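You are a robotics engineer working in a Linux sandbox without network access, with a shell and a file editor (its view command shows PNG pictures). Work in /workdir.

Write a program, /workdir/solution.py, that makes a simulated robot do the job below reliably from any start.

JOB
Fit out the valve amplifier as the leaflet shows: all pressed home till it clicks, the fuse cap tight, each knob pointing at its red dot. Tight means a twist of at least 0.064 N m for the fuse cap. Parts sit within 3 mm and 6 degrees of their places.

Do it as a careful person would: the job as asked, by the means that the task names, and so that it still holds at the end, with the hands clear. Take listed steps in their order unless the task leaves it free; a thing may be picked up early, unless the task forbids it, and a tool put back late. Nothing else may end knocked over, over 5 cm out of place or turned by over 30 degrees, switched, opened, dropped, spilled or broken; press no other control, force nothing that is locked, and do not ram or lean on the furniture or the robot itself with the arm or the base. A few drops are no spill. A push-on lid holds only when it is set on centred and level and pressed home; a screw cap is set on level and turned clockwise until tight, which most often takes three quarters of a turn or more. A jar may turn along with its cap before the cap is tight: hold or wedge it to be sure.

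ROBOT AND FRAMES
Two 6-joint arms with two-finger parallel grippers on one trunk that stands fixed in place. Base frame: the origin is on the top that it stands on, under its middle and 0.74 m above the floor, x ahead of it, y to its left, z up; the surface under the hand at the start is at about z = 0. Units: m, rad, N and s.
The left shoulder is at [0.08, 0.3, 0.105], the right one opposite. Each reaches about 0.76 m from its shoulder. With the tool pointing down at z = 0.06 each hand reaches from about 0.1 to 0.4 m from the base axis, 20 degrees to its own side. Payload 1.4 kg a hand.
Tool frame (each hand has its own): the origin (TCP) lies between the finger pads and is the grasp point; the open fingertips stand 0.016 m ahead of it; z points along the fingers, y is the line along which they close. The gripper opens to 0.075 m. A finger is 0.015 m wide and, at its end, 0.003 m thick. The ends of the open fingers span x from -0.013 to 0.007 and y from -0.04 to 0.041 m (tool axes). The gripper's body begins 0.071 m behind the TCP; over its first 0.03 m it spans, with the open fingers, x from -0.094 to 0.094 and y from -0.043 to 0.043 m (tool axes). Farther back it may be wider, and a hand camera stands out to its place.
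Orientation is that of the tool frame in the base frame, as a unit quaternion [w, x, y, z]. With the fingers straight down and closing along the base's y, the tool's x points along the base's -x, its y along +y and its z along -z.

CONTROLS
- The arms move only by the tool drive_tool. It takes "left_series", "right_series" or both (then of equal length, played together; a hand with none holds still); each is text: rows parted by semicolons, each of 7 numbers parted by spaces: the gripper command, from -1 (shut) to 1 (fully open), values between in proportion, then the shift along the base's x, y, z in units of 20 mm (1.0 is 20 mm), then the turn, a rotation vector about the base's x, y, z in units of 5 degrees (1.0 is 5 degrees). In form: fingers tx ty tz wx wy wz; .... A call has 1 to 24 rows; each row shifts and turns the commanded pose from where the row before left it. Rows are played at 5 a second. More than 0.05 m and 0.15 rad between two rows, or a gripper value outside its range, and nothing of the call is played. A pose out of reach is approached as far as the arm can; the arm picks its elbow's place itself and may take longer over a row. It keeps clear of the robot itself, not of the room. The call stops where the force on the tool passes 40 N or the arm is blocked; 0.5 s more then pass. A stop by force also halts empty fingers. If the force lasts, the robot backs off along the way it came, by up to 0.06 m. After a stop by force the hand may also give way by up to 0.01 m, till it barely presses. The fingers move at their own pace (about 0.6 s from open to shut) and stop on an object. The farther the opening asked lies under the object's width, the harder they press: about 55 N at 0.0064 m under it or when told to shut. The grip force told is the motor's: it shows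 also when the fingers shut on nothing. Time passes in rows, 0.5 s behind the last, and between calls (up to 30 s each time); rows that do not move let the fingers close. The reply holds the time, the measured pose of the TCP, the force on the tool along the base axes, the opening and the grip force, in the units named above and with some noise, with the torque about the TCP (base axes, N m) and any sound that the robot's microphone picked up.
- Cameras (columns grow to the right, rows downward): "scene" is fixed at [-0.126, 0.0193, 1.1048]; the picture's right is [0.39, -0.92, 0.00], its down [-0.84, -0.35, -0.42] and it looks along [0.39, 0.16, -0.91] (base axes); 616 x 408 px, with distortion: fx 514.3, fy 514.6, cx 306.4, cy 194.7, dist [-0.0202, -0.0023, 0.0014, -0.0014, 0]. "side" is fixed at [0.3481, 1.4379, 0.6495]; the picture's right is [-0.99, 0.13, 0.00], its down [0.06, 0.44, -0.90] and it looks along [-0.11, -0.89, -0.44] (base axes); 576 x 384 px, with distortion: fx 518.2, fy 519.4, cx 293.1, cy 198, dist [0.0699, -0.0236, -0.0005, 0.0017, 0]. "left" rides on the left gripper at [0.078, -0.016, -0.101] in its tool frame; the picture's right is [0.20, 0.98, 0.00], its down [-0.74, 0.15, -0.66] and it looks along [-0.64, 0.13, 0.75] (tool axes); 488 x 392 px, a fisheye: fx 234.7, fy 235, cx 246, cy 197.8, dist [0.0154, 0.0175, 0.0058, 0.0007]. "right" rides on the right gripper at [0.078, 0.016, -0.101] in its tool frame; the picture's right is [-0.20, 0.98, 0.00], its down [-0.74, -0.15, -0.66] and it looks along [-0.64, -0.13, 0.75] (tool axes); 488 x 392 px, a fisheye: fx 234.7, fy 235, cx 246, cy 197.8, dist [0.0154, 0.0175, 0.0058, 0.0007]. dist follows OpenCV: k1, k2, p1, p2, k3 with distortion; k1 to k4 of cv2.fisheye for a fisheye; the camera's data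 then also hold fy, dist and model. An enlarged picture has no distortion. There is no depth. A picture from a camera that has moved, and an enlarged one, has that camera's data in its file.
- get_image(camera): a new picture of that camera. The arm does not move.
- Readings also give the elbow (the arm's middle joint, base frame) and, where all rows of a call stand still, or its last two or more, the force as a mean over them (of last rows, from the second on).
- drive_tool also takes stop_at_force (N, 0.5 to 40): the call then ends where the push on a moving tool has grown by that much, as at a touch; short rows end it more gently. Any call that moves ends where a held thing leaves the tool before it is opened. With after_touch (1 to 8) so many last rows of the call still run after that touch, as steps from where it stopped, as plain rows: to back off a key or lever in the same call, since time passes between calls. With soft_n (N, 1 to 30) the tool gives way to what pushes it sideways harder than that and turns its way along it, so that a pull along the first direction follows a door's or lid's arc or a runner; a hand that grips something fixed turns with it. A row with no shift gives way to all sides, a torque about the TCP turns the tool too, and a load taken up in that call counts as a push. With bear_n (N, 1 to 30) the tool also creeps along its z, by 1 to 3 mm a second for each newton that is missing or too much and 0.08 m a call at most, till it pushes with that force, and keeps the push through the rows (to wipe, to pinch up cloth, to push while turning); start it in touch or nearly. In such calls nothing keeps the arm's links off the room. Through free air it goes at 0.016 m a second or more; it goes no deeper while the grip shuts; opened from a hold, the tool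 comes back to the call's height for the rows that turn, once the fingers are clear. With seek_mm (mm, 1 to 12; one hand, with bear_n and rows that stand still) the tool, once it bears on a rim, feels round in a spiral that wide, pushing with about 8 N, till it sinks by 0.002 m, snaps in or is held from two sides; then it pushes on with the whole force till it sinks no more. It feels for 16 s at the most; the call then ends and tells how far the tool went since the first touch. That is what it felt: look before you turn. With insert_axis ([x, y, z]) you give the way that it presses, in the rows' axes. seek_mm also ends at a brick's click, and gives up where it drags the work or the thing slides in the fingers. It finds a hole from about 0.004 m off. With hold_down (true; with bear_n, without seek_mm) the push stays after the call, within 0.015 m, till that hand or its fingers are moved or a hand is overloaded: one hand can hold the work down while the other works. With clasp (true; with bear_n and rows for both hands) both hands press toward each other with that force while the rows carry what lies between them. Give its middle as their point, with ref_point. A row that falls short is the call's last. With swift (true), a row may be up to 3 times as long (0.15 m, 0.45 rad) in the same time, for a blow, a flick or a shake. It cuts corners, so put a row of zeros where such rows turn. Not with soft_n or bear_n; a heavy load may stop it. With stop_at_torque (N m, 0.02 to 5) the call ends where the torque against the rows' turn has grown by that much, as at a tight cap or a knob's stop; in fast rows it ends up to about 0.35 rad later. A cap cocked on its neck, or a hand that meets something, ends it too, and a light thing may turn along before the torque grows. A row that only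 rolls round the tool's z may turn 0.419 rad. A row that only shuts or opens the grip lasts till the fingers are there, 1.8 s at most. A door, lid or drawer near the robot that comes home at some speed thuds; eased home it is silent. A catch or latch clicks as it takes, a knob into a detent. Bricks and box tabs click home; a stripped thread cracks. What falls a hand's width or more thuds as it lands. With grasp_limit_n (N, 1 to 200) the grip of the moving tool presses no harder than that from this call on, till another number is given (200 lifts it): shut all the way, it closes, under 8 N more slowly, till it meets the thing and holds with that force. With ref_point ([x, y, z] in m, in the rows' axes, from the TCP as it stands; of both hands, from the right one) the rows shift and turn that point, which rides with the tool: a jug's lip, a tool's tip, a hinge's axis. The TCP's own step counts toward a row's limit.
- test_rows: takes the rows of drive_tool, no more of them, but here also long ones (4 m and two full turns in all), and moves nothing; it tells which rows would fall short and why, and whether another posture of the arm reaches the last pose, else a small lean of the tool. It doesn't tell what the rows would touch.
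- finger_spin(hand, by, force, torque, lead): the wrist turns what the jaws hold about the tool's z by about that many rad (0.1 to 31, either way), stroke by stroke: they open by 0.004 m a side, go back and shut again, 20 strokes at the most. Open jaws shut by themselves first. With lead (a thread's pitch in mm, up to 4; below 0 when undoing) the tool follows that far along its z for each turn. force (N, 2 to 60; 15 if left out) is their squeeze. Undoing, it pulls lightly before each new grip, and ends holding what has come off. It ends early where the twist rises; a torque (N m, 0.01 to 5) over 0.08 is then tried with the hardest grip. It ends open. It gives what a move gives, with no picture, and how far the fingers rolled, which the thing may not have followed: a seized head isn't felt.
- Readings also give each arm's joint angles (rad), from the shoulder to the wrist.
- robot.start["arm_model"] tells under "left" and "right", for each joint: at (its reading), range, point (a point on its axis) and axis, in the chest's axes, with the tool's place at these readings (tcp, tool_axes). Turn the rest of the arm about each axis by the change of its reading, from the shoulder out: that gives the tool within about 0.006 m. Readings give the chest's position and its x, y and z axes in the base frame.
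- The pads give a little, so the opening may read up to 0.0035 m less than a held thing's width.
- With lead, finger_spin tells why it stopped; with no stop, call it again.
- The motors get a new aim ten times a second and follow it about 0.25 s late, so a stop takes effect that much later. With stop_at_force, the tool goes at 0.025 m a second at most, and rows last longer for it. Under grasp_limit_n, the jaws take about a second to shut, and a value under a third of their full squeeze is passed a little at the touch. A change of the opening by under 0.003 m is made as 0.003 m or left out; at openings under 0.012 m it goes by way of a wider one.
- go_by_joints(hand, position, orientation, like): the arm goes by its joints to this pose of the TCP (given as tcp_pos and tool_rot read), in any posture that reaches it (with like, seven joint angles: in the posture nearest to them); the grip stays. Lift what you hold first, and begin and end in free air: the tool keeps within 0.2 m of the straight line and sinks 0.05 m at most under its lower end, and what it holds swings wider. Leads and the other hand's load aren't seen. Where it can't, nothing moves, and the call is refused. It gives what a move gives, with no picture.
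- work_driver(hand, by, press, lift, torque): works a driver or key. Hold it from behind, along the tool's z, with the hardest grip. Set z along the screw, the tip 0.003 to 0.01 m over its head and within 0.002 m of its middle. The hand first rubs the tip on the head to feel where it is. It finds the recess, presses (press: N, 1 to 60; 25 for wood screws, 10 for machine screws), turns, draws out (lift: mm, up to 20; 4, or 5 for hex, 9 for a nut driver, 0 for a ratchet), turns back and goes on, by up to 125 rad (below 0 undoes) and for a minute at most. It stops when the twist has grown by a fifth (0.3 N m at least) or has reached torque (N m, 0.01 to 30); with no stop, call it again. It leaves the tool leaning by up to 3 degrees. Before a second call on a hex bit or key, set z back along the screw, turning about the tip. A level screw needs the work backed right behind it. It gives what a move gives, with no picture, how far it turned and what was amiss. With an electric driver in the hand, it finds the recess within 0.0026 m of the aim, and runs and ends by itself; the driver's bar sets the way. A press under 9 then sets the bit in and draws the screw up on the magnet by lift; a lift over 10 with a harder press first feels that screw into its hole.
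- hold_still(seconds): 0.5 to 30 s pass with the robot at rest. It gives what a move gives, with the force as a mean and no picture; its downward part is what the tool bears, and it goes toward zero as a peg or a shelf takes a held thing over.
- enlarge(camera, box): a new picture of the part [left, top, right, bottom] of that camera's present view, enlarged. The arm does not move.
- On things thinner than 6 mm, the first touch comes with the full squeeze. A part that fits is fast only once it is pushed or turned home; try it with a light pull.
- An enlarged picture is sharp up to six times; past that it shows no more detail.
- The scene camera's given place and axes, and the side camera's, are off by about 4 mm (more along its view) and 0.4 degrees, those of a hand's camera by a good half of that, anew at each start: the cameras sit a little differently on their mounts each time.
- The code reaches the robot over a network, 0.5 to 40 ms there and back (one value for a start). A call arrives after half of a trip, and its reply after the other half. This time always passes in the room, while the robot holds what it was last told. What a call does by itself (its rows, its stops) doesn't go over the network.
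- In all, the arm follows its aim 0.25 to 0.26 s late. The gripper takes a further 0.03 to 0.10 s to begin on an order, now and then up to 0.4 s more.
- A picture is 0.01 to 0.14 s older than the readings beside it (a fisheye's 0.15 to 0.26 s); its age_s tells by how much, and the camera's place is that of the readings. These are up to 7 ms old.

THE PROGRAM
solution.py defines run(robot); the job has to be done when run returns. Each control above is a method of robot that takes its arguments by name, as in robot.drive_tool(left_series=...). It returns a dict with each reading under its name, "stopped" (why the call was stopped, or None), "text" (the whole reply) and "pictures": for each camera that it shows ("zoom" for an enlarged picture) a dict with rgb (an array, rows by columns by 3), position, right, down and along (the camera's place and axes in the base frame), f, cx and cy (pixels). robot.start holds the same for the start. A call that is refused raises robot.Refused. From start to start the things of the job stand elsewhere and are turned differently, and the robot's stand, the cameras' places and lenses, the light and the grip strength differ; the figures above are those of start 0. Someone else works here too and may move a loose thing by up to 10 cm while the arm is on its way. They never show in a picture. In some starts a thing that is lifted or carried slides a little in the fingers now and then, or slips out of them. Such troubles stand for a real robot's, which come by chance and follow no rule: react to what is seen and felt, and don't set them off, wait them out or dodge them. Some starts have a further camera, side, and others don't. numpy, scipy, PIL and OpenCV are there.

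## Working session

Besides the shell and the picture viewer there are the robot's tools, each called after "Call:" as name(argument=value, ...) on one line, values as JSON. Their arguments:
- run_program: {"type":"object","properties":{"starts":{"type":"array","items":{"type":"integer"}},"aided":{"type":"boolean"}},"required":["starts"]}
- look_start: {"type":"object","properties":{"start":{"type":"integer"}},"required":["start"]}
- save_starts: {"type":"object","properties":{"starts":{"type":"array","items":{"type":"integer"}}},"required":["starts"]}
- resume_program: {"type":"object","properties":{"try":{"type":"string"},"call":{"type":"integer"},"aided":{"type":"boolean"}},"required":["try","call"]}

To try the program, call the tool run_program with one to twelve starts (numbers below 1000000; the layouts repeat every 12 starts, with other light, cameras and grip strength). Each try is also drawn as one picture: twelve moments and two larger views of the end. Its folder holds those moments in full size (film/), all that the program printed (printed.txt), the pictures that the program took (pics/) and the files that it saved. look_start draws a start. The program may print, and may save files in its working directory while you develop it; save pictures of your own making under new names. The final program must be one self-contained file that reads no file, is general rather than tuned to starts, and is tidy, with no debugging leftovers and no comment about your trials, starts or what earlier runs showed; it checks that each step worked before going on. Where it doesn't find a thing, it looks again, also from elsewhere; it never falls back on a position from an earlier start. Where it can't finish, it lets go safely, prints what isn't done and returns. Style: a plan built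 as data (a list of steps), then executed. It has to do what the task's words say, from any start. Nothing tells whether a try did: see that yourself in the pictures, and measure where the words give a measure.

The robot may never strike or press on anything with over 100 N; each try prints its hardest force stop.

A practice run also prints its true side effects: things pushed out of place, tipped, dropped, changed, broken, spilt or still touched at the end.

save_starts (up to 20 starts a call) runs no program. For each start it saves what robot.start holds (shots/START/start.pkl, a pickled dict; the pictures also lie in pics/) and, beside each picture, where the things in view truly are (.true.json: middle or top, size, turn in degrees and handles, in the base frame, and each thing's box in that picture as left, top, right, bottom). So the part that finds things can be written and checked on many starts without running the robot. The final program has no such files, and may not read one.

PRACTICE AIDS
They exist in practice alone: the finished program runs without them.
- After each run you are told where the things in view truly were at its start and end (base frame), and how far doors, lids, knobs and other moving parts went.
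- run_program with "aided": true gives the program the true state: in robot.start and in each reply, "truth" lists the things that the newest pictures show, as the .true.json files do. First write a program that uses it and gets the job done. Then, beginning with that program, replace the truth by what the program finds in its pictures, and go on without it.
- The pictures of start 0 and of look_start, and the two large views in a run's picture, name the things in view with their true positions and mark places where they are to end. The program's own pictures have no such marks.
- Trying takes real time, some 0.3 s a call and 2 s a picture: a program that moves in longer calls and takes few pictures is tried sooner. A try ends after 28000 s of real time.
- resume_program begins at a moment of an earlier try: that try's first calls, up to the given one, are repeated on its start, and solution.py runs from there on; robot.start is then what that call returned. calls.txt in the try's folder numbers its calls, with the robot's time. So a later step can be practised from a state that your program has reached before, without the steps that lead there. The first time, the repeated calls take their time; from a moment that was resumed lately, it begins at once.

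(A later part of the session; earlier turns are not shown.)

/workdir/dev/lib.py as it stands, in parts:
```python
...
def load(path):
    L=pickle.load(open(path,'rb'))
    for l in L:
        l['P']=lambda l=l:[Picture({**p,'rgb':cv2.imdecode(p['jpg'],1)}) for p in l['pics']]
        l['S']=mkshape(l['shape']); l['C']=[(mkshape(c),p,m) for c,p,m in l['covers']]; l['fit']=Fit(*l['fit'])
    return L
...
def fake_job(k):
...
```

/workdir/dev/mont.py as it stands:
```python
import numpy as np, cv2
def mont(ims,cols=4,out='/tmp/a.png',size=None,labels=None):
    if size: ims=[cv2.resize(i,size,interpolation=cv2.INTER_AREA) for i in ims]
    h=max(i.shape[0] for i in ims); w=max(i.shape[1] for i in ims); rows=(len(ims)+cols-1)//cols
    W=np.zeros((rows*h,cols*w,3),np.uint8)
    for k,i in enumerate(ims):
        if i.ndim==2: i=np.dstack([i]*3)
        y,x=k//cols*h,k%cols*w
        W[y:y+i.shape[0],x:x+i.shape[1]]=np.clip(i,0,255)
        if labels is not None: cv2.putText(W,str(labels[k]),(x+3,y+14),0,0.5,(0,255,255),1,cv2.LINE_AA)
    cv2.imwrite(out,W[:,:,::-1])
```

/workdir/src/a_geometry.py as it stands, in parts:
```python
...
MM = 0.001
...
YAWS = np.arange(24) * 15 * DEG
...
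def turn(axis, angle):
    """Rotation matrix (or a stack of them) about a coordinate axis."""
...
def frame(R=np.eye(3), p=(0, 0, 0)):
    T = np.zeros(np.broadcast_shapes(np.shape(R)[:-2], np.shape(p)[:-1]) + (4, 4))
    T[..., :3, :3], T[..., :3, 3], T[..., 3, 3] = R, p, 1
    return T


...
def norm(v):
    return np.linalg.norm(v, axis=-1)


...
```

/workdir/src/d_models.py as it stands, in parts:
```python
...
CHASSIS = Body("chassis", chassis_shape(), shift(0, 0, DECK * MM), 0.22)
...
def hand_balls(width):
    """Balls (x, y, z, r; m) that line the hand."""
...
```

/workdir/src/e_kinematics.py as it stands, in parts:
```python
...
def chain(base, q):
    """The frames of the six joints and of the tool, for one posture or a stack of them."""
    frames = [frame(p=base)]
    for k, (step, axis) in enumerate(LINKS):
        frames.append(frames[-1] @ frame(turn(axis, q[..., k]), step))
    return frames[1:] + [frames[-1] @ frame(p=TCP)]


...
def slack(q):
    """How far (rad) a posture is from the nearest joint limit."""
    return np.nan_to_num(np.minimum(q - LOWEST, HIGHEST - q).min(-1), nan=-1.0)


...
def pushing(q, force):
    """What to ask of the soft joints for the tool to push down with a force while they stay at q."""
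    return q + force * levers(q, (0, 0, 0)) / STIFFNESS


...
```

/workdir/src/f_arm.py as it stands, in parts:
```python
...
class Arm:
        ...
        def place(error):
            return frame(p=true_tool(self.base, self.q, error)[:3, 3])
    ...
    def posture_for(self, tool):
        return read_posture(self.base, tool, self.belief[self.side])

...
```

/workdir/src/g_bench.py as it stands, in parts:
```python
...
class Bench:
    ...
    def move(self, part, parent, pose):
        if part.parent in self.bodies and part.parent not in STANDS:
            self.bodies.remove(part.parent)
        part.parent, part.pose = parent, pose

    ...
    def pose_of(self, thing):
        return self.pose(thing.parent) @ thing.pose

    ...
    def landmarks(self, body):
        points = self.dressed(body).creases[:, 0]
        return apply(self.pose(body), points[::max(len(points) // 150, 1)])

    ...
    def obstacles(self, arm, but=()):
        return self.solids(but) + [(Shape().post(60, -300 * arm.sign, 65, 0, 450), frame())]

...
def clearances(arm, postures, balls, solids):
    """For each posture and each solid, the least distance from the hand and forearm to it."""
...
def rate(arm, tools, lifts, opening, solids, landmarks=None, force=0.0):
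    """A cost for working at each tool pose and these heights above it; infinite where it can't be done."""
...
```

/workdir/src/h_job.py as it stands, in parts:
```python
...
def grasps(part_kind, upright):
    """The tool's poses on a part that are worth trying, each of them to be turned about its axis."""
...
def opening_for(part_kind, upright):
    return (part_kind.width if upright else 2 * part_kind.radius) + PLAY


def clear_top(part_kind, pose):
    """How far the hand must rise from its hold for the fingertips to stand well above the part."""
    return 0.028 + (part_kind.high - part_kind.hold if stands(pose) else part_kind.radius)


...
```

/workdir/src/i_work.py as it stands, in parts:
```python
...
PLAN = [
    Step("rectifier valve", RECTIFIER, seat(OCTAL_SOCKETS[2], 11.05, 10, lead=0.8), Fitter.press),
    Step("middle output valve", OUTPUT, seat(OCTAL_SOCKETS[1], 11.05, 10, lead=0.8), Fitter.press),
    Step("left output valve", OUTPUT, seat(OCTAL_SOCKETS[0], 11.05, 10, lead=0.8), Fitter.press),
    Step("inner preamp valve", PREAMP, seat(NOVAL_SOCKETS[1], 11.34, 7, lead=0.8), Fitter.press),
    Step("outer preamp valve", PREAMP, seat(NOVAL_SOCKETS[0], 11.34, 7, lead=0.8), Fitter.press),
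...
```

```bash
cd /workdir/dev && cat > f7.py <<'E'
from lib import *
def terms(base,q):
    frames = chain((0, 0, base[2]), q)
    corners = np.array([(-55, 36, -41, 0), (-55, -36, -41, 0), (-10, 36, -41, 0), (-10, -36, -41, 0), (89, 0, -103, -11),(0, 24, 16, -14), (0, -24, 16, -14)])*MM
    points = corners[:, :3] @ frames[-1][..., :3, :3].swapaxes(-1, -2) + frames[-1][..., None, :3, 3]
    shoulder, upper = frames[1][..., None, :3, 3], frames[1][..., None, :3, 2]
    gaps = [norm(points - points.clip((0, 0, 0), (0, 0, 0.088))) - 0.093, norm(points - points.clip((-0.035, -0.103, 0), (0.029, 0.103, 0.043))) - 0.03,
            norm(np.cross(points - shoulder, upper)) - 0.051, norm(points[..., :2] + base[:2]) - 0.057]
    return ((np.array(gaps)-corners[:,3]).min(-1)/MM).round(0)
k,n=int(sys.argv[1]),int(sys.argv[2])
job=fake_job(k); b=job.bench
for st in PLAN[:n]:
    p=[p for p in b.parts if p.kind is st.kind and not p.fitted][0]; b.move(p,CHASSIS,st.place.pose); p.fitted=True
st=PLAN[n]; goal=b.pose_of(st.place); print(goal[:3,3])
H=(frame(turn(2,YAWS))[:,None]@grasps(st.kind,True)).reshape(-1,4,4)
for a in job.arms:
    sol=b.obstacles(a)
    lifts=(0,st.place.entry,max(st.place.entry+0.015,clear_top(st.kind,goal)))
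    c=rate(a,goal@H,lifts,opening_for(st.kind,True),sol,b.landmarks(CHASSIS),30)
    for i in np.argsort(c)[:6]:
        q=a.posture_for(goal@H[i]); print(a.side,c[i].round(1),'yaw',i//7*15,'lean',i%7*10-30,q.round(2),terms(a.base,q),terms(a.base,pushing(q,30)),'slack',slack(pushing(q,30)).round(2),(clearances(a,q[None],hand_balls(opening_for(st.kind,True)),sol)/MM).round(0))
E
python f7.py 1 4; python f7.py 3 4;  python f7.py 6 6
```

```text
[0.119  0.024  0.0682]
left 0.9 yaw 300 lean 20 [-1.38 -0.11  2.02  0.88 -0.1  -0.32] [109. 123. 121.  28.] [68. 90. 78. 37.] slack 0.53 [[ 78.  18.  92. 195.  24.  55.  93. 125. 188.  28.  22. 155. 162.  59.  97. 146.  20.  10.  20.  21.  57.  88. 131. 163. 167. 193.  85.  49. 134.  12. 132. 224. 121.
  147. 245. 180. 230. 133. 121. 158. 215. 310. 185.]]
left 1.1 yaw 300 lean 10 [-1.34  0.05  1.86  1.05 -0.04 -0.29] [128. 145. 123.  31.] [104. 114. 105.  32.] slack 0.48 [[ 79.  26. 106. 186.  24.  54.  87. 119. 181.  35.  25. 148. 155.  61.  98. 146.  20.  10.  20.  21.  53.  83. 127. 160. 165. 188.  86.  50. 130.  11. 150. 228. 115.
  136. 233. 168. 217. 122. 111. 145. 202. 302. 176.]]
left 1.1 yaw 300 lean 30 [-1.42 -0.25  2.18  0.71 -0.17 -0.33] [ 94. 101. 112.  25.] [31. 59. 48. 43.] slack 0.59 [[ 79.  16.  82. 206.  24.  56.  98. 133. 195.  15.  18. 162. 169.  58.  97. 144.  20.  11.  20.  21.  60.  95. 136. 166. 170. 199.  90.  49. 141.  12. 122. 215. 126.
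  160. 260. 195. 245. 143. 132. 173. 229. 311. 196.]]
left 1.4 yaw 315 lean 20 [-1.39 -0.09  2.    0.93 -0.18 -0.58] [128. 134. 141.  32.] [ 89.  88. 103.  35.] slack 0.5 [[ 78.  14. 107. 203.  24.  55.  93. 118. 180.  26.  20. 147. 154.  63.  95. 134.  20.  10.  20.  20.  59.  88. 121. 149. 153. 184.  89.  54. 131.  10. 147. 225. 117.
  151. 254. 185. 230. 137. 120. 150. 206. 306. 193.]]
left 1.4 yaw 285 lean 10 [-1.36  0.05  1.86  1.05  0.01 -0.05] [120. 140. 114.  27.] [ 97. 110.  96.  30.] slack 0.49 [[ 79.  23. 105. 183.  24.  56.  89. 135. 197.  42.  33. 164. 171.  62.  95. 145.  20.  10.  20.  21.  54.  94. 145. 165. 170. 203.  90.  50. 134.  10. 150. 230. 115.
  144. 232. 163. 211. 122. 111. 140. 198. 311. 173.]]
left 1.4 yaw 315 lean 10 [-1.33  0.04  1.86  1.07 -0.08 -0.54] [143. 155. 141.  38.] [119. 118. 123.  37.] slack 0.46 [[ 79.  27. 117. 198.  24.  53.  86. 109. 171.  29.  24. 138. 145.  63.  95. 133.  20.  10.  21.  20.  54.  78. 113. 143. 148. 176.  82.  54. 127.  10. 157. 227. 112.
  139. 241. 172. 217. 123. 111. 138. 194. 292. 188.]]
right 2.2 yaw 105 lean 10 [ 1.41  0.22  1.66  1.09 -0.09 -0.42] [176. 175. 157.  28.] [153. 141. 143.  20.] slack 0.44 [[ 79.  15. 145. 146.  24.  58.  96. 134. 196.  26.  19. 163. 170.  57.  92. 145.  20.  10.  20.  21.  56. 100. 150. 170. 174. 212.  81.  36. 130.  11. 171. 254. 133.
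  136. 212. 139. 183. 133. 132. 132. 162. 312. 135.]]
right 2.3 yaw 75 lean 30 [ 1.4  -0.08  2.05  0.65  0.03  0.09] [129. 122. 146.  27.] [59. 73. 74. 21.] slack 0.64 [[ 79.  10. 160. 126.  24.  58.  99. 142. 204.  41.  31. 171. 178.  68.  93. 125.  20.  11.  21.  19.  60. 102. 154. 169. 173. 215.  72.  40. 121.  13. 197. 274. 109.
  165. 219. 176. 209. 138.  91. 122. 171. 312. 150.]]
right 2.3 yaw 90 lean 10 [ 1.4   0.22  1.66  1.07 -0.05 -0.17] [165. 167. 145.  30.] [142. 133. 130.  21.] slack 0.46 [[ 79.  18. 140. 145.  24.  58.  98. 153. 203.  31.  25. 170. 176.  57.  81. 130.  20.  10.  21.  20.  56. 101. 146. 166. 171. 209.  74.  19. 126.  10. 179. 247. 124.
  162. 218. 156. 196. 133. 132. 132. 168. 313. 130.]]
right 2.6 yaw 60 lean 10 [1.37 0.22 1.66 1.08 0.04 0.33] [171. 174. 152.  42.] [148. 140. 137.  32.] slack 0.45 [[ 79.  13. 140. 145.  24.  54.  87. 119. 181.  21.  15. 148. 155.  64.  79. 101.  20.  10.  22.  24.  55.  92. 138. 147. 151. 197.  48.  17.  97.   7. 169. 255. 115.
  172. 217. 204. 243. 151. 125. 156. 207. 296. 130.]]
right 2.7 yaw 75 lean 10 [ 1.39  0.22  1.66  1.07 -0.    0.08] [163. 167. 143.  35.] [140. 133. 128.  25.] slack 0.46 [[ 79.  20. 135. 145.  24.  56.  91. 135. 197.  26.  19. 164. 171.  57.  79. 112.  20.  10.  21.  20.  58. 101. 146. 163. 167. 205.  57.  15. 109.   6. 171. 247. 120.
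  176. 217. 180. 217. 138. 129. 132. 184. 308. 125.]]
right 2.8 yaw 90 lean 20 [ 1.38  0.07  1.85  0.87 -0.08 -0.17] [146. 144. 150.  28.] [103. 102. 107.  19.] slack 0.54 [[ 78.  16. 152. 137.  24.  56.  98. 153. 203.  40.  31. 170. 176.  62.  88. 131.  20.  10.  20.  20.  55. 101. 146. 169. 174. 207.  76.  27. 128.  10. 192. 257. 119.
  161. 220. 149. 187. 114. 113. 113. 156. 313. 142.]]
[ 0.2853 -0.0646  0.0682]
left 1.2 yaw 180 lean 20 [-0.99  0.49  1.31  1.07  0.24  0.68] [272. 265. 223. 199.] [234. 220. 197. 173.] slack 0.37 [[ 78. 114. 134. 190.  24.  68.  91.  91. 122.  29.  22.  89.  96.  60.  83.  83.  20.  10.  30.  33.  68.  80.  80.  91.  90. 126.  33.  40.  59.  18. 204. 214.  86.
   75. 170. 130. 167.  98.  94. 124. 162. 166. 180.]]
left 1.2 yaw 180 lean 30 [-0.94  0.37  1.52  0.85  0.37  0.69] [263. 253. 247. 199.] [203. 192. 196. 164.] slack 0.5 [[ 79. 125. 140. 202.  24.  63.  69.  69. 111.  29.  19.  77.  84.  57.  61.  61.  20.  11.  31.  32.  58.  58.  58.  74.  78. 115.  31.  32.  51.  12. 193. 212.  87.
   87. 185. 141. 182. 104. 100. 135. 177. 167. 192.]]
left 1.4 yaw 165 lean 20 [-0.99  0.52  1.25  1.16  0.3   0.95] [299. 280. 241. 195.] [265. 227. 222. 172.] slack 0.3 [[ 78. 116. 131. 192.  24.  64.  91.  91. 121.  30.  22.  88.  95.  58.  83.  85.  20.  10.  27.  27.  69.  80.  80.  91.  95. 125.  63.  44.  82.  14. 204. 211.  85.
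   74. 163. 130. 164.  95. 100. 132. 170. 160. 182.]]
left 1.5 yaw 285 lean 30 [-1.12  0.49  1.32  1.14 -0.48 -1.19] [302. 276. 261. 131.] [255. 217. 236.  93.] slack 0.31 [[ 79.  86. 133. 152.  24.  58.  99. 142. 204.  15.  19. 169. 173.  56.  91. 142.  20.  11.  20.  21.  59.  98. 147. 177. 181. 210.  78.  37. 129.  10. 263. 212.  80.
   91. 188. 134. 172.  84.  89. 108. 162. 173. 142.]]
left 1.7 yaw 165 lean 30 [-0.93  0.43  1.41  1.    0.46  0.98] [292. 276. 264. 196.] [243. 208. 228. 168.] slack 0.4 [[ 79. 129. 136. 206.  24.  61.  69.  69. 111.  32.  24.  77.  84.  56.  65.  82.  20.  11.  29.  27.  58.  58.  58.  81.  86. 115.  65.  41.  78.   9. 194. 213.  86.
   82. 177. 139. 179. 102. 106. 141. 185. 145. 196.]]
left 2.1 yaw 195 lean 20 [-1.    0.46  1.35  1.    0.16  0.42] [252. 243. 208. 200.] [210. 194. 176. 168.] slack 0.42 [[ 78. 112. 136. 196.  24.  64.  91.  91. 121.  26.  19.  88.  95.  64.  83.  83.  20.  10.  35.  35.  62.  80.  80.  91.  89. 129.   8.  14.  49.  21. 203. 215.  83.
   83. 173. 128. 159.  93.  92. 121. 160. 166. 186.]]
right 0.7 yaw 330 lean 30 [ 0.79 -0.09  2.06  0.65 -0.07 -0.1 ] [125. 138. 142. 198.] [ 56.  91.  71. 166.] slack 0.64 [[ 79. 154. 318. 122.  24.  60. 101. 128. 190.  21.  16. 157. 164.  66.  93. 126.  20.  11.  21.  19.  66.  96. 134. 154. 158. 196.  83.  51. 123.  13. 272. 292.  86.
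   72. 129.  89. 101.  90.  91.  91.  92. 166. 308.]]
right 0.8 yaw 345 lean 30 [ 0.75 -0.07  2.04  0.68 -0.21 -0.36] [136. 158. 154. 198.] [ 70. 107.  87. 171.] slack 0.62 [[ 79. 160. 309. 128.  24.  64. 103. 132. 195.  22.  18. 162. 168.  65.  93. 122.  20.  11.  23.  21.  72. 105. 142. 158. 162. 203.  74.  43. 118.  15. 276. 296.  88.
   45. 105.  89.  89.  92.  91.  91.  92. 166. 299.]]
right 0.8 yaw 315 lean 30 [ 0.83 -0.09  2.06  0.65  0.08  0.17] [126. 129. 144. 184.] [ 58.  79.  74. 164.] slack 0.64 [[ 79. 147. 325. 122.  24.  57. 100. 128. 190.  21.  17. 157. 164.  62.  97. 136.  20.  11.  20.  19.  63.  95. 132. 157. 161. 195.  93.  54. 133.  12. 273. 294.  82.
   82. 160.  89. 126.  84.  91.  91. 105. 167. 315.]]
right 0.9 yaw 300 lean 30 [ 0.87 -0.07  2.03  0.7   0.23  0.44] [141. 134. 159. 154.] [ 77.  77.  94. 154.] slack 0.61 [[ 79. 123. 313. 131.  24.  56.  98. 133. 195.  15.  18. 162. 169.  58.  97. 145.  20.  11.  20.  21.  60.  95. 136. 166. 170. 199.  90.  49. 141.  12. 278. 301.  80.
   90. 176. 119. 158.  83.  90.  91. 130. 170. 303.]]
right 0.9 yaw 0 lean 30 [ 0.72 -0.03  1.99  0.77 -0.34 -0.64] [159. 185. 176. 199.] [ 99. 112. 118. 171.] slack 0.58 [[ 79. 167. 305. 139.  24.  68. 107. 141. 204.  29.  19. 170. 177.  66.  97. 124.  20.  11.  26.  26.  70. 105. 145. 167. 171. 208.  72.  36. 121.  21. 285. 305.  89.
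   45.  94.  89.  89.  92.  90.  91.  97. 166. 295.]]
right 1.0 yaw 300 lean 20 [0.83 0.07 1.86 0.89 0.14 0.42] [154. 154. 160. 160.] [113. 111. 120. 155.] slack 0.53 [[ 78. 130. 316. 140.  24.  55.  93. 125. 188.  28.  22. 155. 162.  59.  97. 146.  20.  10.  20.  21.  57.  88. 131. 163. 167. 193.  86.  49. 134.  12. 272. 296.  82.
   90. 183. 118. 159.  87.  94. 113. 135. 165. 306.]]
[0.1876 0.4009 0.0586]
left 2.9 yaw 165 lean 10 [ 0.73 -0.42  2.24  1.19 -0.13 -0.75] [ 58.  69.  72. 300.] [ 33.  37.  42. 289.] slack 0.34 [[ 80. 203.  28. 487.  25.  68. 112. 112. 136.  24.  17. 102. 109.  60.  97. 103.  21.  12.  26.  27.  75. 101. 101. 112. 107. 140.  63.  49.  88.  19.  10.  16.  72.
  225. 374. 313. 363. 251. 238. 283. 337. 266. 477.]]
left 4.0 yaw 150 lean 10 [ 0.71 -0.42  2.24  1.17 -0.1  -0.5 ] [ 51.  71.  58. 292.] [ 32.  40.  42. 282.] slack 0.37 [[ 80. 203.  21. 488.  25.  62. 103. 112. 142.  23.  17. 109. 115.  60.  92. 116.  21.  12.  21.  22.  71. 101. 101. 118. 122. 147.  90.  50. 112.  10.  10.   7.  67.
  225. 384. 320. 366. 259. 240. 283. 337. 266. 478.]]
left 6.1 yaw 105 lean 10 [ 0.65 -0.42  2.24  1.15  0.03  0.21] [ 35.  86.  34. 323.] [ 16.  55.  16. 313.] slack 0.39 [[ 80. 203.  21. 488.  25.  55.  93. 134. 196.  25.  18. 163. 170.  57.  89. 143.  21.  12.  21.  18.  56.  97. 150. 170. 175. 213.  81.  34. 130.  10.  10.   7.  61.
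  265. 395. 323. 366. 270. 252. 284. 337. 247. 478.]]
left 6.2 yaw 135 lean 10 [ 0.69 -0.42  2.24  1.15 -0.06 -0.26] [ 37.  75.  37. 294.] [ 18.  44.  19. 284.] slack 0.39 [[ 80. 203.  21. 488.  25.  59.  96. 112. 154.  23.  17. 121. 128.  61.  93. 142.  21.  12.  21.  19.  63. 101. 103. 140. 144. 164.  89.  52. 137.   9.  10.   5.  63.
  232. 395. 323. 366. 270. 251. 283. 337. 264. 478.]]
left 6.3 yaw 90 lean 10 [ 0.63 -0.42  2.24  1.16  0.07  0.45] [ 48.  91.  54. 346.] [ 29.  62.  37. 337.] slack 0.38 [[ 80. 203.  21. 488.  25.  57.  96. 151. 203.  32.  26. 170. 177.  58.  81. 128.  21.  12.  21.  18.  56.  99. 147. 167. 171. 209.  72.  18. 125.   6.  10.   3.  61.
  269. 395. 323. 366. 270. 252. 284. 337. 246. 478.]]
left 7.0 yaw 165 lean 20 [ 0.59 -0.54  2.31  1.15 -0.28 -0.86] [ 53.  70.  67. 288.] [ 10.  23.  15. 260.] slack 0.31 [[ 80. 184.  27. 473.  25.  66.  92.  92. 121.  28.  20.  88.  95.  57.  84.  85.  21.  12.  26.  28.  70.  81.  81.  92.  95. 125.  63.  44.  82.  15.  10.  11.  70.
  210. 361. 299. 349. 237. 224. 278. 330. 266. 463.]]
right inf yaw 0 lean -30 [nan nan nan nan nan nan] [nan nan nan nan] [nan nan nan nan] slack -1.0 [[nan nan nan nan nan nan nan nan nan nan nan nan nan nan nan nan nan nan nan nan nan nan nan nan nan nan nan nan nan nan nan nan nan nan nan nan nan nan nan nan nan
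  nan nan]]
right inf yaw 0 lean -20 [nan nan nan nan nan nan] [nan nan nan nan] [nan nan nan nan] slack -1.0 [[nan nan nan nan nan nan nan nan nan nan nan nan nan nan nan nan nan nan nan nan nan nan nan nan nan nan nan nan nan nan nan nan nan nan nan nan nan nan nan nan nan
  nan nan]]
right inf yaw 0 lean -10 [nan nan nan nan nan nan] [nan nan nan nan] [nan nan nan nan] slack -1.0 [[nan nan nan nan nan nan nan nan nan nan nan nan nan nan nan nan nan nan nan nan nan nan nan nan nan nan nan nan nan nan nan nan nan nan nan nan nan nan nan nan nan
  nan nan]]
right inf yaw 0 lean 0 [nan nan nan nan nan nan] [nan nan nan nan] [nan nan nan nan] slack -1.0 [[nan nan nan nan nan nan nan nan nan nan nan nan nan nan nan nan nan nan nan nan nan nan nan nan nan nan nan nan nan nan nan nan nan nan nan nan nan nan nan nan nan
  nan nan]]
right inf yaw 0 lean 10 [nan nan nan nan nan nan] [nan nan nan nan] [nan nan nan nan] slack -1.0 [[nan nan nan nan nan nan nan nan nan nan nan nan nan nan nan nan nan nan nan nan nan nan nan nan nan nan nan nan nan nan nan nan nan nan nan nan nan nan nan nan nan
  nan nan]]
right inf yaw 0 lean 20 [nan nan nan nan nan nan] [nan nan nan nan] [nan nan nan nan] slack -1.0 [[nan nan nan nan nan nan nan nan nan nan nan nan nan nan nan nan nan nan nan nan nan nan nan nan nan nan nan nan nan nan nan nan nan nan nan nan nan nan nan nan nan
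  nan nan]]
```

```bash
cd /workdir && python - <<'E'
import pickle,collections,re
D=pickle.load(open('runs/020_start24/D.pkl','rb'))
c=collections.Counter(re.sub(r'[\d.]+','#',d[3])[:420] for d in D)
for k,v in c.most_common(4): print(v,k)
print([d[3] for d in D if 'short' in d[3] and 'body' in d[3]][:2])
E
cat src/c_vision.py
```

```text
# ---------------------------------------------------------------- pictures and edge fitting

class Picture:
    """A picture with its lens. Points are given in the camera's own frame."""

    def __init__(self, data):
        self.data, self.rgb, self.maps = data, data["rgb"], {}
        self.height, self.width = self.rgb.shape[:2]
        self.fisheye = data.get("model") == "fisheye"
        axes = Rotation.from_matrix(np.c_[data["right"], data["down"], data["along"]]).as_matrix()
        self.pose = frame(axes, data["position"])
        red, green, blue = cv2.split(np.log(cv2.GaussianBlur(self.rgb.astype(np.float32), (0, 0), 0.6) + 25))
        chroma = [cv2.GaussianBlur(c, (0, 0), 0.7) for c in (2.0 * (red - green), 1.2 * (green - blue))]
        self.tones = cv2.merge([0.3 * red + 0.5 * green + 0.2 * blue] + chroma)

    def project(self, points):
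        x, y, z = np.moveaxis(np.asarray(points), -1, 0)
        lens = self.data
        if self.fisheye:
            r = np.hypot(x, y) + 1e-12
            angle = np.arctan2(r, z)
            scale = angle * np.polyval([*lens["dist"][::-1], 1], angle ** 2) / r
            x, y = x * scale, y * scale
        else:
            x, y = x / np.maximum(z, 1e-4), y / np.maximum(z, 1e-4)
            if "dist" in lens:
                k1, k2, p1, p2, k3 = lens["dist"]
                r = np.minimum(x * x + y * y, 1.5)
                gain = np.polyval([k3, k2, k1, 1], r)
                x, y = (x * gain + 2 * p1 * x * y + p2 * (r + 2 * x * x),
                        y * gain + 2 * p2 * x * y + p1 * (r + 2 * y * y))
        return np.stack([lens["cx"] + lens["f"] * x, lens["cy"] + lens.get("fy", lens["f"]) * y], -1) + PIXEL_ORIGIN

    def inside(self, pixels, border=3):
        u, v = np.moveaxis(pixels, -1, 0)
        good = (u > border) & (u < self.width - 1 - border) & (v > border) & (v < self.height - 1 - border)
        if self.fisheye:
            good &= np.hypot(u - self.data["cx"], v - self.data["cy"]) < 0.515 * self.width - border
        return good

    def sample(self, pixels, image=None):
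        pixels = pixels.astype(np.float32)
        return cv2.remap(self.tones if image is None else image, pixels[..., 0], pixels[..., 1],
                         cv2.INTER_LINEAR, borderMode=cv2.BORDER_REPLICATE)

    def contrast(self, pixels, normals, offsets):
        """How much the picture changes across each edge, at each offset along its normal."""
        tangents = normals[:, ::-1] * (1, -1)
        at = pixels[:, None] + normals[:, None] * offsets[:, None]
        across = sum(self.sample(at + (0.75 * normals + k * tangents)[:, None])
                     - self.sample(at + (k * tangents - 0.75 * normals)[:, None]) for k in (-1.3, 0, 1.3))
        return norm(across) / 3 * self.inside(at)


class Camera:
    def __init__(self, robot, name):
        self.robot, self.name = robot, name

    def wide(self):
        return Picture(self.robot.get_image(camera=self.name)["pictures"][self.name])

    def close_up(self, wide, points, widest=200):
        """An enlarged picture of the part of the view that holds these points (camera's frame)."""
        pixels = wide.project(points)
        low, high = pixels.min(0), pixels.max(0)
        half = np.clip((high - low).max() / 2 + 8, 40, widest / 2)
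        middle = np.clip((low + high) / 2, half + 1, np.array([wide.width, wide.height]) - half - 1)
        box = [int(v) for v in (*middle - half, *middle + half)]
        return Picture(self.robot.enlarge(camera=self.name, box=box)["pictures"]["zoom"])


PIXEL_ORIGIN = -0.5
Edges = namedtuple("Edges", "picture index points pixels normals slope share")
Fit = namedtuple("Fit", "pose spread share count")


def visible_edges(picture, shape, pose, covers=()):
    """The shape's edges in a picture, with how far each moves (px) as the shape moves in its own frame."""
    eye = inv(pose)[:3, 3]
    points, tangents, facing = shape.edges(eye)
    placed = apply(pose, points)
    shown = np.flatnonzero(facing)
    shown = shown[~shape.hides(points[shown], eye)]
    index = shown[picture.inside(picture.project(placed[shown])) & (placed[shown, 2] > 0.01)]
    for cover, cover_pose, margin in covers:
        back = inv(cover_pose)
        index = index[~cover.hides(apply(back, placed[index]), back[:3, 3], margin)]
    points, placed = points[index], placed[index]
    pixels = picture.project(placed)
    moves = np.stack([picture.project(placed + 1e-5 * axis) - pixels for axis in pose[:3, :3].T], 1) / 1e-5
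    normals = unit(np.einsum("nk,nkj->nj", tangents[index], moves))[:, ::-1] * (1, -1)
    slope = np.einsum("nkj,nj->nk", moves, normals)
    return Edges(picture, index, points, pixels, normals, np.c_[slope, np.cross(points, slope)],
                 len(index) / max(len(shown), 1))


def edge_peaks(edges, reach, keep=4):
    """The strongest few changes along each edge's normal: their offsets and their clearness (0 to 1)."""
    offsets = np.arange(-reach - 1, reach + 1.01, 0.5)
    g = edges.picture.contrast(edges.pixels, edges.normals, offsets)
    left, mid, right = g[:, :-2], g[:, 1:-1], g[:, 2:]
    strength = np.where((mid > left) & (mid >= right) & (left > 0) & (right > 0), mid, 0)
    where = offsets[1:-1] + 0.25 * (right - left) / np.maximum(2 * mid - left - right, 1e-9)
    best = np.argsort(-strength, 1)[:, :keep]
    strength = np.take_along_axis(strength, best, 1)
    return np.take_along_axis(where, best, 1), strength ** 2 / (strength ** 2 + 0.07 ** 2)


def settle(pictures, shape, pose, prior, spread, covers, widths):
    """Pulls a pose onto the nearest edges, narrowing the search through the widths (px of a plain picture)."""
    trust = np.linalg.inv(spread)
    share, count, known = 0.0, 0, trust
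    for width in widths:
        parts = []
        for picture in pictures:
            edges = visible_edges(picture, shape, pose, covers)
            if len(edges.index):
                zoom = 1.0 if "dist" in picture.data else np.sqrt(max(picture.data["f"] / 235, 1))
                where, clear = edge_peaks(edges, np.ceil(2.5 * width * zoom + 1))
                parts.append((edges.slope / zoom, where / zoom, clear))
        if not parts:
            break
        slope, where, clear = (np.concatenate(column) for column in zip(*parts))
        off, step = twist(inv(prior) @ pose), np.zeros(6)
        for _ in range(4):
            miss = where - (slope @ step)[:, None]
            likely = clear * np.exp(-0.5 * (miss / width) ** 2)
            weight = likely / (likely.sum(1, keepdims=True) + 0.25) / (2.0 * width) ** 2
            known = trust + slope.T @ (slope * weight.sum(1)[:, None])
            step = np.linalg.solve(known, slope.T @ (weight * where).sum(1) - trust @ off)
        pose = pose @ nudge(step)
        share, count = likely.max(1).mean(), len(slope)
    return Fit(pose, np.linalg.inv(known), share, count)


def match(maps, edges, pose, steps, most=350):
    """How well the edges of a shape at pose meet the picture's, after each small step of the shape."""
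    way = np.round(np.arctan2(edges.normals[:, 1], edges.normals[:, 0]) / np.pi * 8).astype(int) % 8
    pick = np.sort(np.unique((edges.pixels / 1.5).astype(int) @ (8, 1 << 16) + way, return_index=True)[1])
    pick = pick[np.linspace(0, len(pick) - 1, min(len(pick), most)).astype(int)]
    points, pixels, picture = edges.points[pick], edges.pixels[pick], edges.picture
    moved = points + 1e-4 * np.concatenate([np.eye(3)[:, None] + 0 * points, np.cross(np.eye(3)[:, None], points)])
    moves = ((picture.project(apply(pose, moved)) - pixels) / 1e-4).astype(np.float32)
    steps, pixels = steps.astype(np.float32), pixels.astype(np.float32)
    u = pixels[:, 0] + steps @ moves[..., 0]
    v = (pixels[:, 1] + steps @ moves[..., 1]).clip(0, picture.height - 1) + np.float32(way[pick] * picture.height)
    return cv2.remap(maps, u, v, cv2.INTER_NEAREST).mean(1)


def rough_poses(picture, shape, prior, spread, covers):
    """Searches the poses that the spread allows and gives the few whose edges match best."""
    edges = visible_edges(picture, shape, prior, covers)
    if len(edges.index) < 12:
        return [prior]
    root = np.linalg.cholesky(spread)
    _, size, ways = np.linalg.svd(edges.slope @ root / np.sqrt(len(edges.index)), full_matrices=False)
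    grain = 1.3
    while np.prod(2 * np.floor(2.6 * size / grain) + 1) > 24000:
        grain *= 1.1
    if size[0] < 0.8:
        return [prior]
    grid = np.array(list(itertools.product(*[np.arange(-n, n + 1) * grain / max(s, 1e-9)
                                             for s, n in zip(size, np.floor(2.6 * size / grain))])))
    grid = grid[norm(grid) < 3.2]
    steps = grid @ ways @ root.T
    score = match(direction_maps(picture, grain), edges, prior, steps) * (1 - 0.015 * (grid ** 2).sum(1))
    found = []
    for _ in range(4):
        best = np.argmax(score)
        found.append(prior @ nudge(steps[best]))
        score[norm((grid - grid[best]) * size) < 2.2 * grain] = -1
    return found


def direction_maps(picture, grain):
    """For eight directions, where the picture has an edge across that direction and not along it."""
    if grain in picture.maps:
        return picture.maps[grain]
    gx, gy = (cv2.Sobel(picture.tones, cv2.CV_32F, i, 1 - i, scale=0.19) for i in (1, 0))
    xx, xy, yy = (gx * gx).sum(2), (gx * gy).sum(2), (gy * gy).sum(2)
    valid = picture.inside(np.dstack(np.meshgrid(np.arange(picture.width), np.arange(picture.height))))
    maps = []
    for a in np.arange(8) * np.pi / 8:
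        aligned = ((xx - yy) * np.cos(2 * a) + 2 * xy * np.sin(2 * a)) / (xx + yy + 0.07 ** 2)
        m = (valid * np.maximum(aligned, 0) ** 2).astype(np.float32)
        maps.append(cv2.GaussianBlur(m, (0, 0), 0.6 * grain) - 0.7 * cv2.GaussianBlur(m, (0, 0), 3 * grain + 2))
    return picture.maps.setdefault(grain, np.concatenate(maps))


def fit_shape(pictures, shape, prior, spread, covers=(), start=None):
    """The pose of a shape in the camera's frame. The spread is the prior's, in the shape's own frame."""
    starts = rough_poses(pictures[0], shape, prior, spread, covers) if start is None else [start]
    tries = [settle(pictures[:1], shape, start, prior, spread, covers, (2.5, 1.6, 1.0, 0.8)) for start in starts]
    most = max(t.count for t in tries) + 1
    best = max(tries, key=lambda t: t.share * np.sqrt(t.count / most))
    return settle(pictures, shape, best.pose, prior, spread, covers, (1.0, 0.7, 0.5, 0.5))



def scan(picture, eye, shape, rest, area, yaws, grain):
    """Tries a resting shape all over an area (two corners) of the table. Gives rows of (score, x, y, yaw)."""
    maps, back, own = direction_maps(picture, grain), inv(eye), carry_spread(inv(rest))
    radius = norm(apply(rest, shape.creases[:, 0])[:, :2]).max()
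    tile, found = 0.14 * norm(eye[:3, 3] - (*np.clip(eye[:2, 3], *area), rest[2, 3])), []
    for x, y in itertools.product(*[np.arange(low, high, tile) + tile / 2 for low, high in zip(*area)]):
        middle = apply(back, (x, y, rest[2, 3]))
        if middle[2] < 0.05 or not picture.inside(picture.project(middle), -radius * picture.data["f"] / middle[2] / 2):
            continue
        pace = grain * norm(middle) / picture.data["f"]
        across = np.linspace(-tile / 2, tile / 2, int(tile / pace) + 2)
        count = int(2 * np.pi / len(yaws) * radius / pace) + 1 if len(yaws) > 1 else 1
        turns = ((np.arange(count) + 0.5) / count - 0.5) * 2 * np.pi / len(yaws)
        grid = np.stack(np.meshgrid(across, across, turns), -1).reshape(-1, 3)
        for yaw in yaws:
            pose = back @ flat(x, y, yaw) @ rest
            edges = visible_edges(picture, shape, pose)
            if len(edges.index) > 20:
                steps = np.c_[grid[:, :2] @ turn(2, yaw)[:2, :2], np.zeros((len(grid), 3)), grid[:, 2]] @ own.T
                score = match(maps, edges, pose, steps, 140) * np.sqrt(edges.share)
                found.append((score.max(), *(grid[np.argmax(score)] + (x, y, yaw))))
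    return found


def likeness(picture, shape, pose, covers=()):
    """How clearly a picture shows the shape at this pose: near 0 for bare or cluttered ground."""
    edges = visible_edges(picture, shape, pose, covers)
    if len(edges.index) < 12:
        return 0.0
    grain = 1.0 if "dist" in picture.data else np.sqrt(max(picture.data["f"] / 235, 1))
    return match(direction_maps(picture, grain), edges, pose, np.zeros((1, 6)), 600)[0] * np.sqrt(edges.share)


def pointer_turn(picture, pose):
    """By how much a knob's dark pointer line is turned from where its pose has it."""
    angles = np.arange(-180, 180) * DEG
    lines = np.array([[(x, y, 17.8) for y in np.linspace(3, 9, 13)] for x in (-2.3, -0.5, 0.5, 2.3)]) * MM
    points = apply(pose, np.einsum("aij,lpj->alpi", turn(2, angles), lines))
    tone = picture.sample(picture.project(points).reshape(len(angles), -1, 2))[..., 0].reshape(len(angles), 4, -1)
    return angles[np.argmax(np.minimum(tone[:, 0] - tone[:, 1], tone[:, 3] - tone[:, 2]).mean(1))]
Traceback (most recent call last):
  File "<stdin>", line 2, in <module>
FileNotFoundError: [Errno 2] No such file or directory: 'runs/020_start24/D.pkl'
```

```bash
cd /workdir && find runs/020_start24 -maxdepth 2 | head; F=$(find runs/020_start24 -name "D.pkl"); python - $F <<'E'
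import pickle,collections,re,sys
D=pickle.load(open(sys.argv[1],'rb'))
c=collections.Counter(re.sub(r'[\d.]+','#',d[3])[:420] for d in D)
for k,v in c.most_common(4): print(v,k)
print([d[3] for d in D if 'short' in d[3] and 'body' in d[3]][:2])
E
```

```text
runs/020_start24
runs/020_start24/film
runs/020_start24/film/04_20s.png
runs/020_start24/film/05_26s.png
runs/020_start24/film/07_41s.png
runs/020_start24/film/06_31s.png
runs/020_start24/film/01_5s.png
runs/020_start24/film/00_0s.png
runs/020_start24/film/10_71s.png
runs/020_start24/film/08_50s.pngTraceback (most recent call last):
  File "<stdin>", line 2, in <module>
IndexError: list index out of range
```

```bash
cd /workdir && ls runs/020_start24; find . /tmp -name "D*.pkl" 2>/dev/null | head -3; grep -l "D.pkl" dev/*.py; cut -c1-400 runs/020_start24/printed.txt | head
```

```text
calls.txt
data.pkl
film
film.png
pics
printed.txt
solution.py
./runs/013_start31/D.pkl
./runs/012_start2/D.pkl
./runs/023_start2/D.pkl
dev/c1.py
dev/x2.py
dev/x3.py
dev/x5.py
dev/x9.py
     fit#0 find_mount call 9 share 0.60 n 280 step [ 1.6 -1.   1.4] [ 0.2  0.1 -0. ] 0.1s
     fit#1 find_mount call 13 share 0.52 n 280 step [ 0.1  0.1 -0.2] [ 0.1 -0.1  0.1] 0.1s
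left mount [-1.9  0.3 -1.1]
     fit#2 find_mount call 17 share 0.71 n 280 step [ 0.1  1.3 -0.1] [-0.1 -0.1 -0.1] 0.1s
     fit#3 find_mount call 21 share 0.59 n 280 step [-0.  0.  0.] [-0.1 -0.   0. ] 0.1s
right mount [-0.3 -0.9 -0.1]
['scene', 'right', 'left', 'side']
spot 0 [0.15 0.64 0.02] left [ 1.28  0.18  1.69  1.27 -0.54  1.54]
spot 1 [0.15 0.46 0.02] left [ 1.06 -0.2   2.08  1.27  0.51 -1.55]
     fit#4 sight call 40 share 0.52 n 1647 step [-3.8 -4.5 -3.3] [ 1.1  1.3 -1.8] 0.6s
```

```bash
cd /workdir && python - runs/023_start2/D.pkl <<'E'
import pickle,collections,re,sys
D=pickle.load(open(sys.argv[1],'rb'))
c=collections.Counter(re.sub(r'[\d.]+','#',d[3])[:420] for d in D)
for k,v in c.most_common(5): print(v,k)
print([d[3] for d in D if 'short' in d[3] and 'body' in d[3]][:3])
print([d[3] for d in D if 'short' in d[3] and '12' not in d[3]][:2])
E
```

```text
1026 every row is in reach
34 right hand would fall short: row #, #, # (row #: the arm would meet the robot's body; short by # m and # rad; no clear posture reaches the last pose from here)
25 left hand would fall short: row #, # (row #: the arm would meet the robot's body; short by # m and # rad; no clear posture reaches the last pose from here)
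25 right hand would fall short: row #, # (row #: the arm would meet the robot's body; short by # m and # rad; no clear posture reaches the last pose from here)
23 left hand would fall short: row #, #, # (row #: the arm would meet the robot's body; short by # m and # rad; no clear posture reaches the last pose from here)
["left hand would fall short: row 7, 8, 9, 10, 11, 12 (row 7: the arm would meet the robot's body; short by 0.003 m and 0.017 rad; no clear posture reaches the last pose from here; it does with the tool turned by [0.0, 0.454, -0.262] rad about the base axes)", "left hand would fall short: row 11, 12 (row 11: the arm would meet the robot's body; short by 0.003 m and 0.035 rad; no clear posture reaches the last pose from here; it does with the tool turned by [-0.244, 0.454, 0.087] rad about the base axes)", "left hand would fall short: row 10, 11, 12 (row 10: the arm would meet the robot's body; short by 0.003 m and 0.017 rad; no clear posture reaches the last pose from here; it does with the tool turned by [-0.14, 0.227, 0.0] rad about the base axes)"]
[]
```

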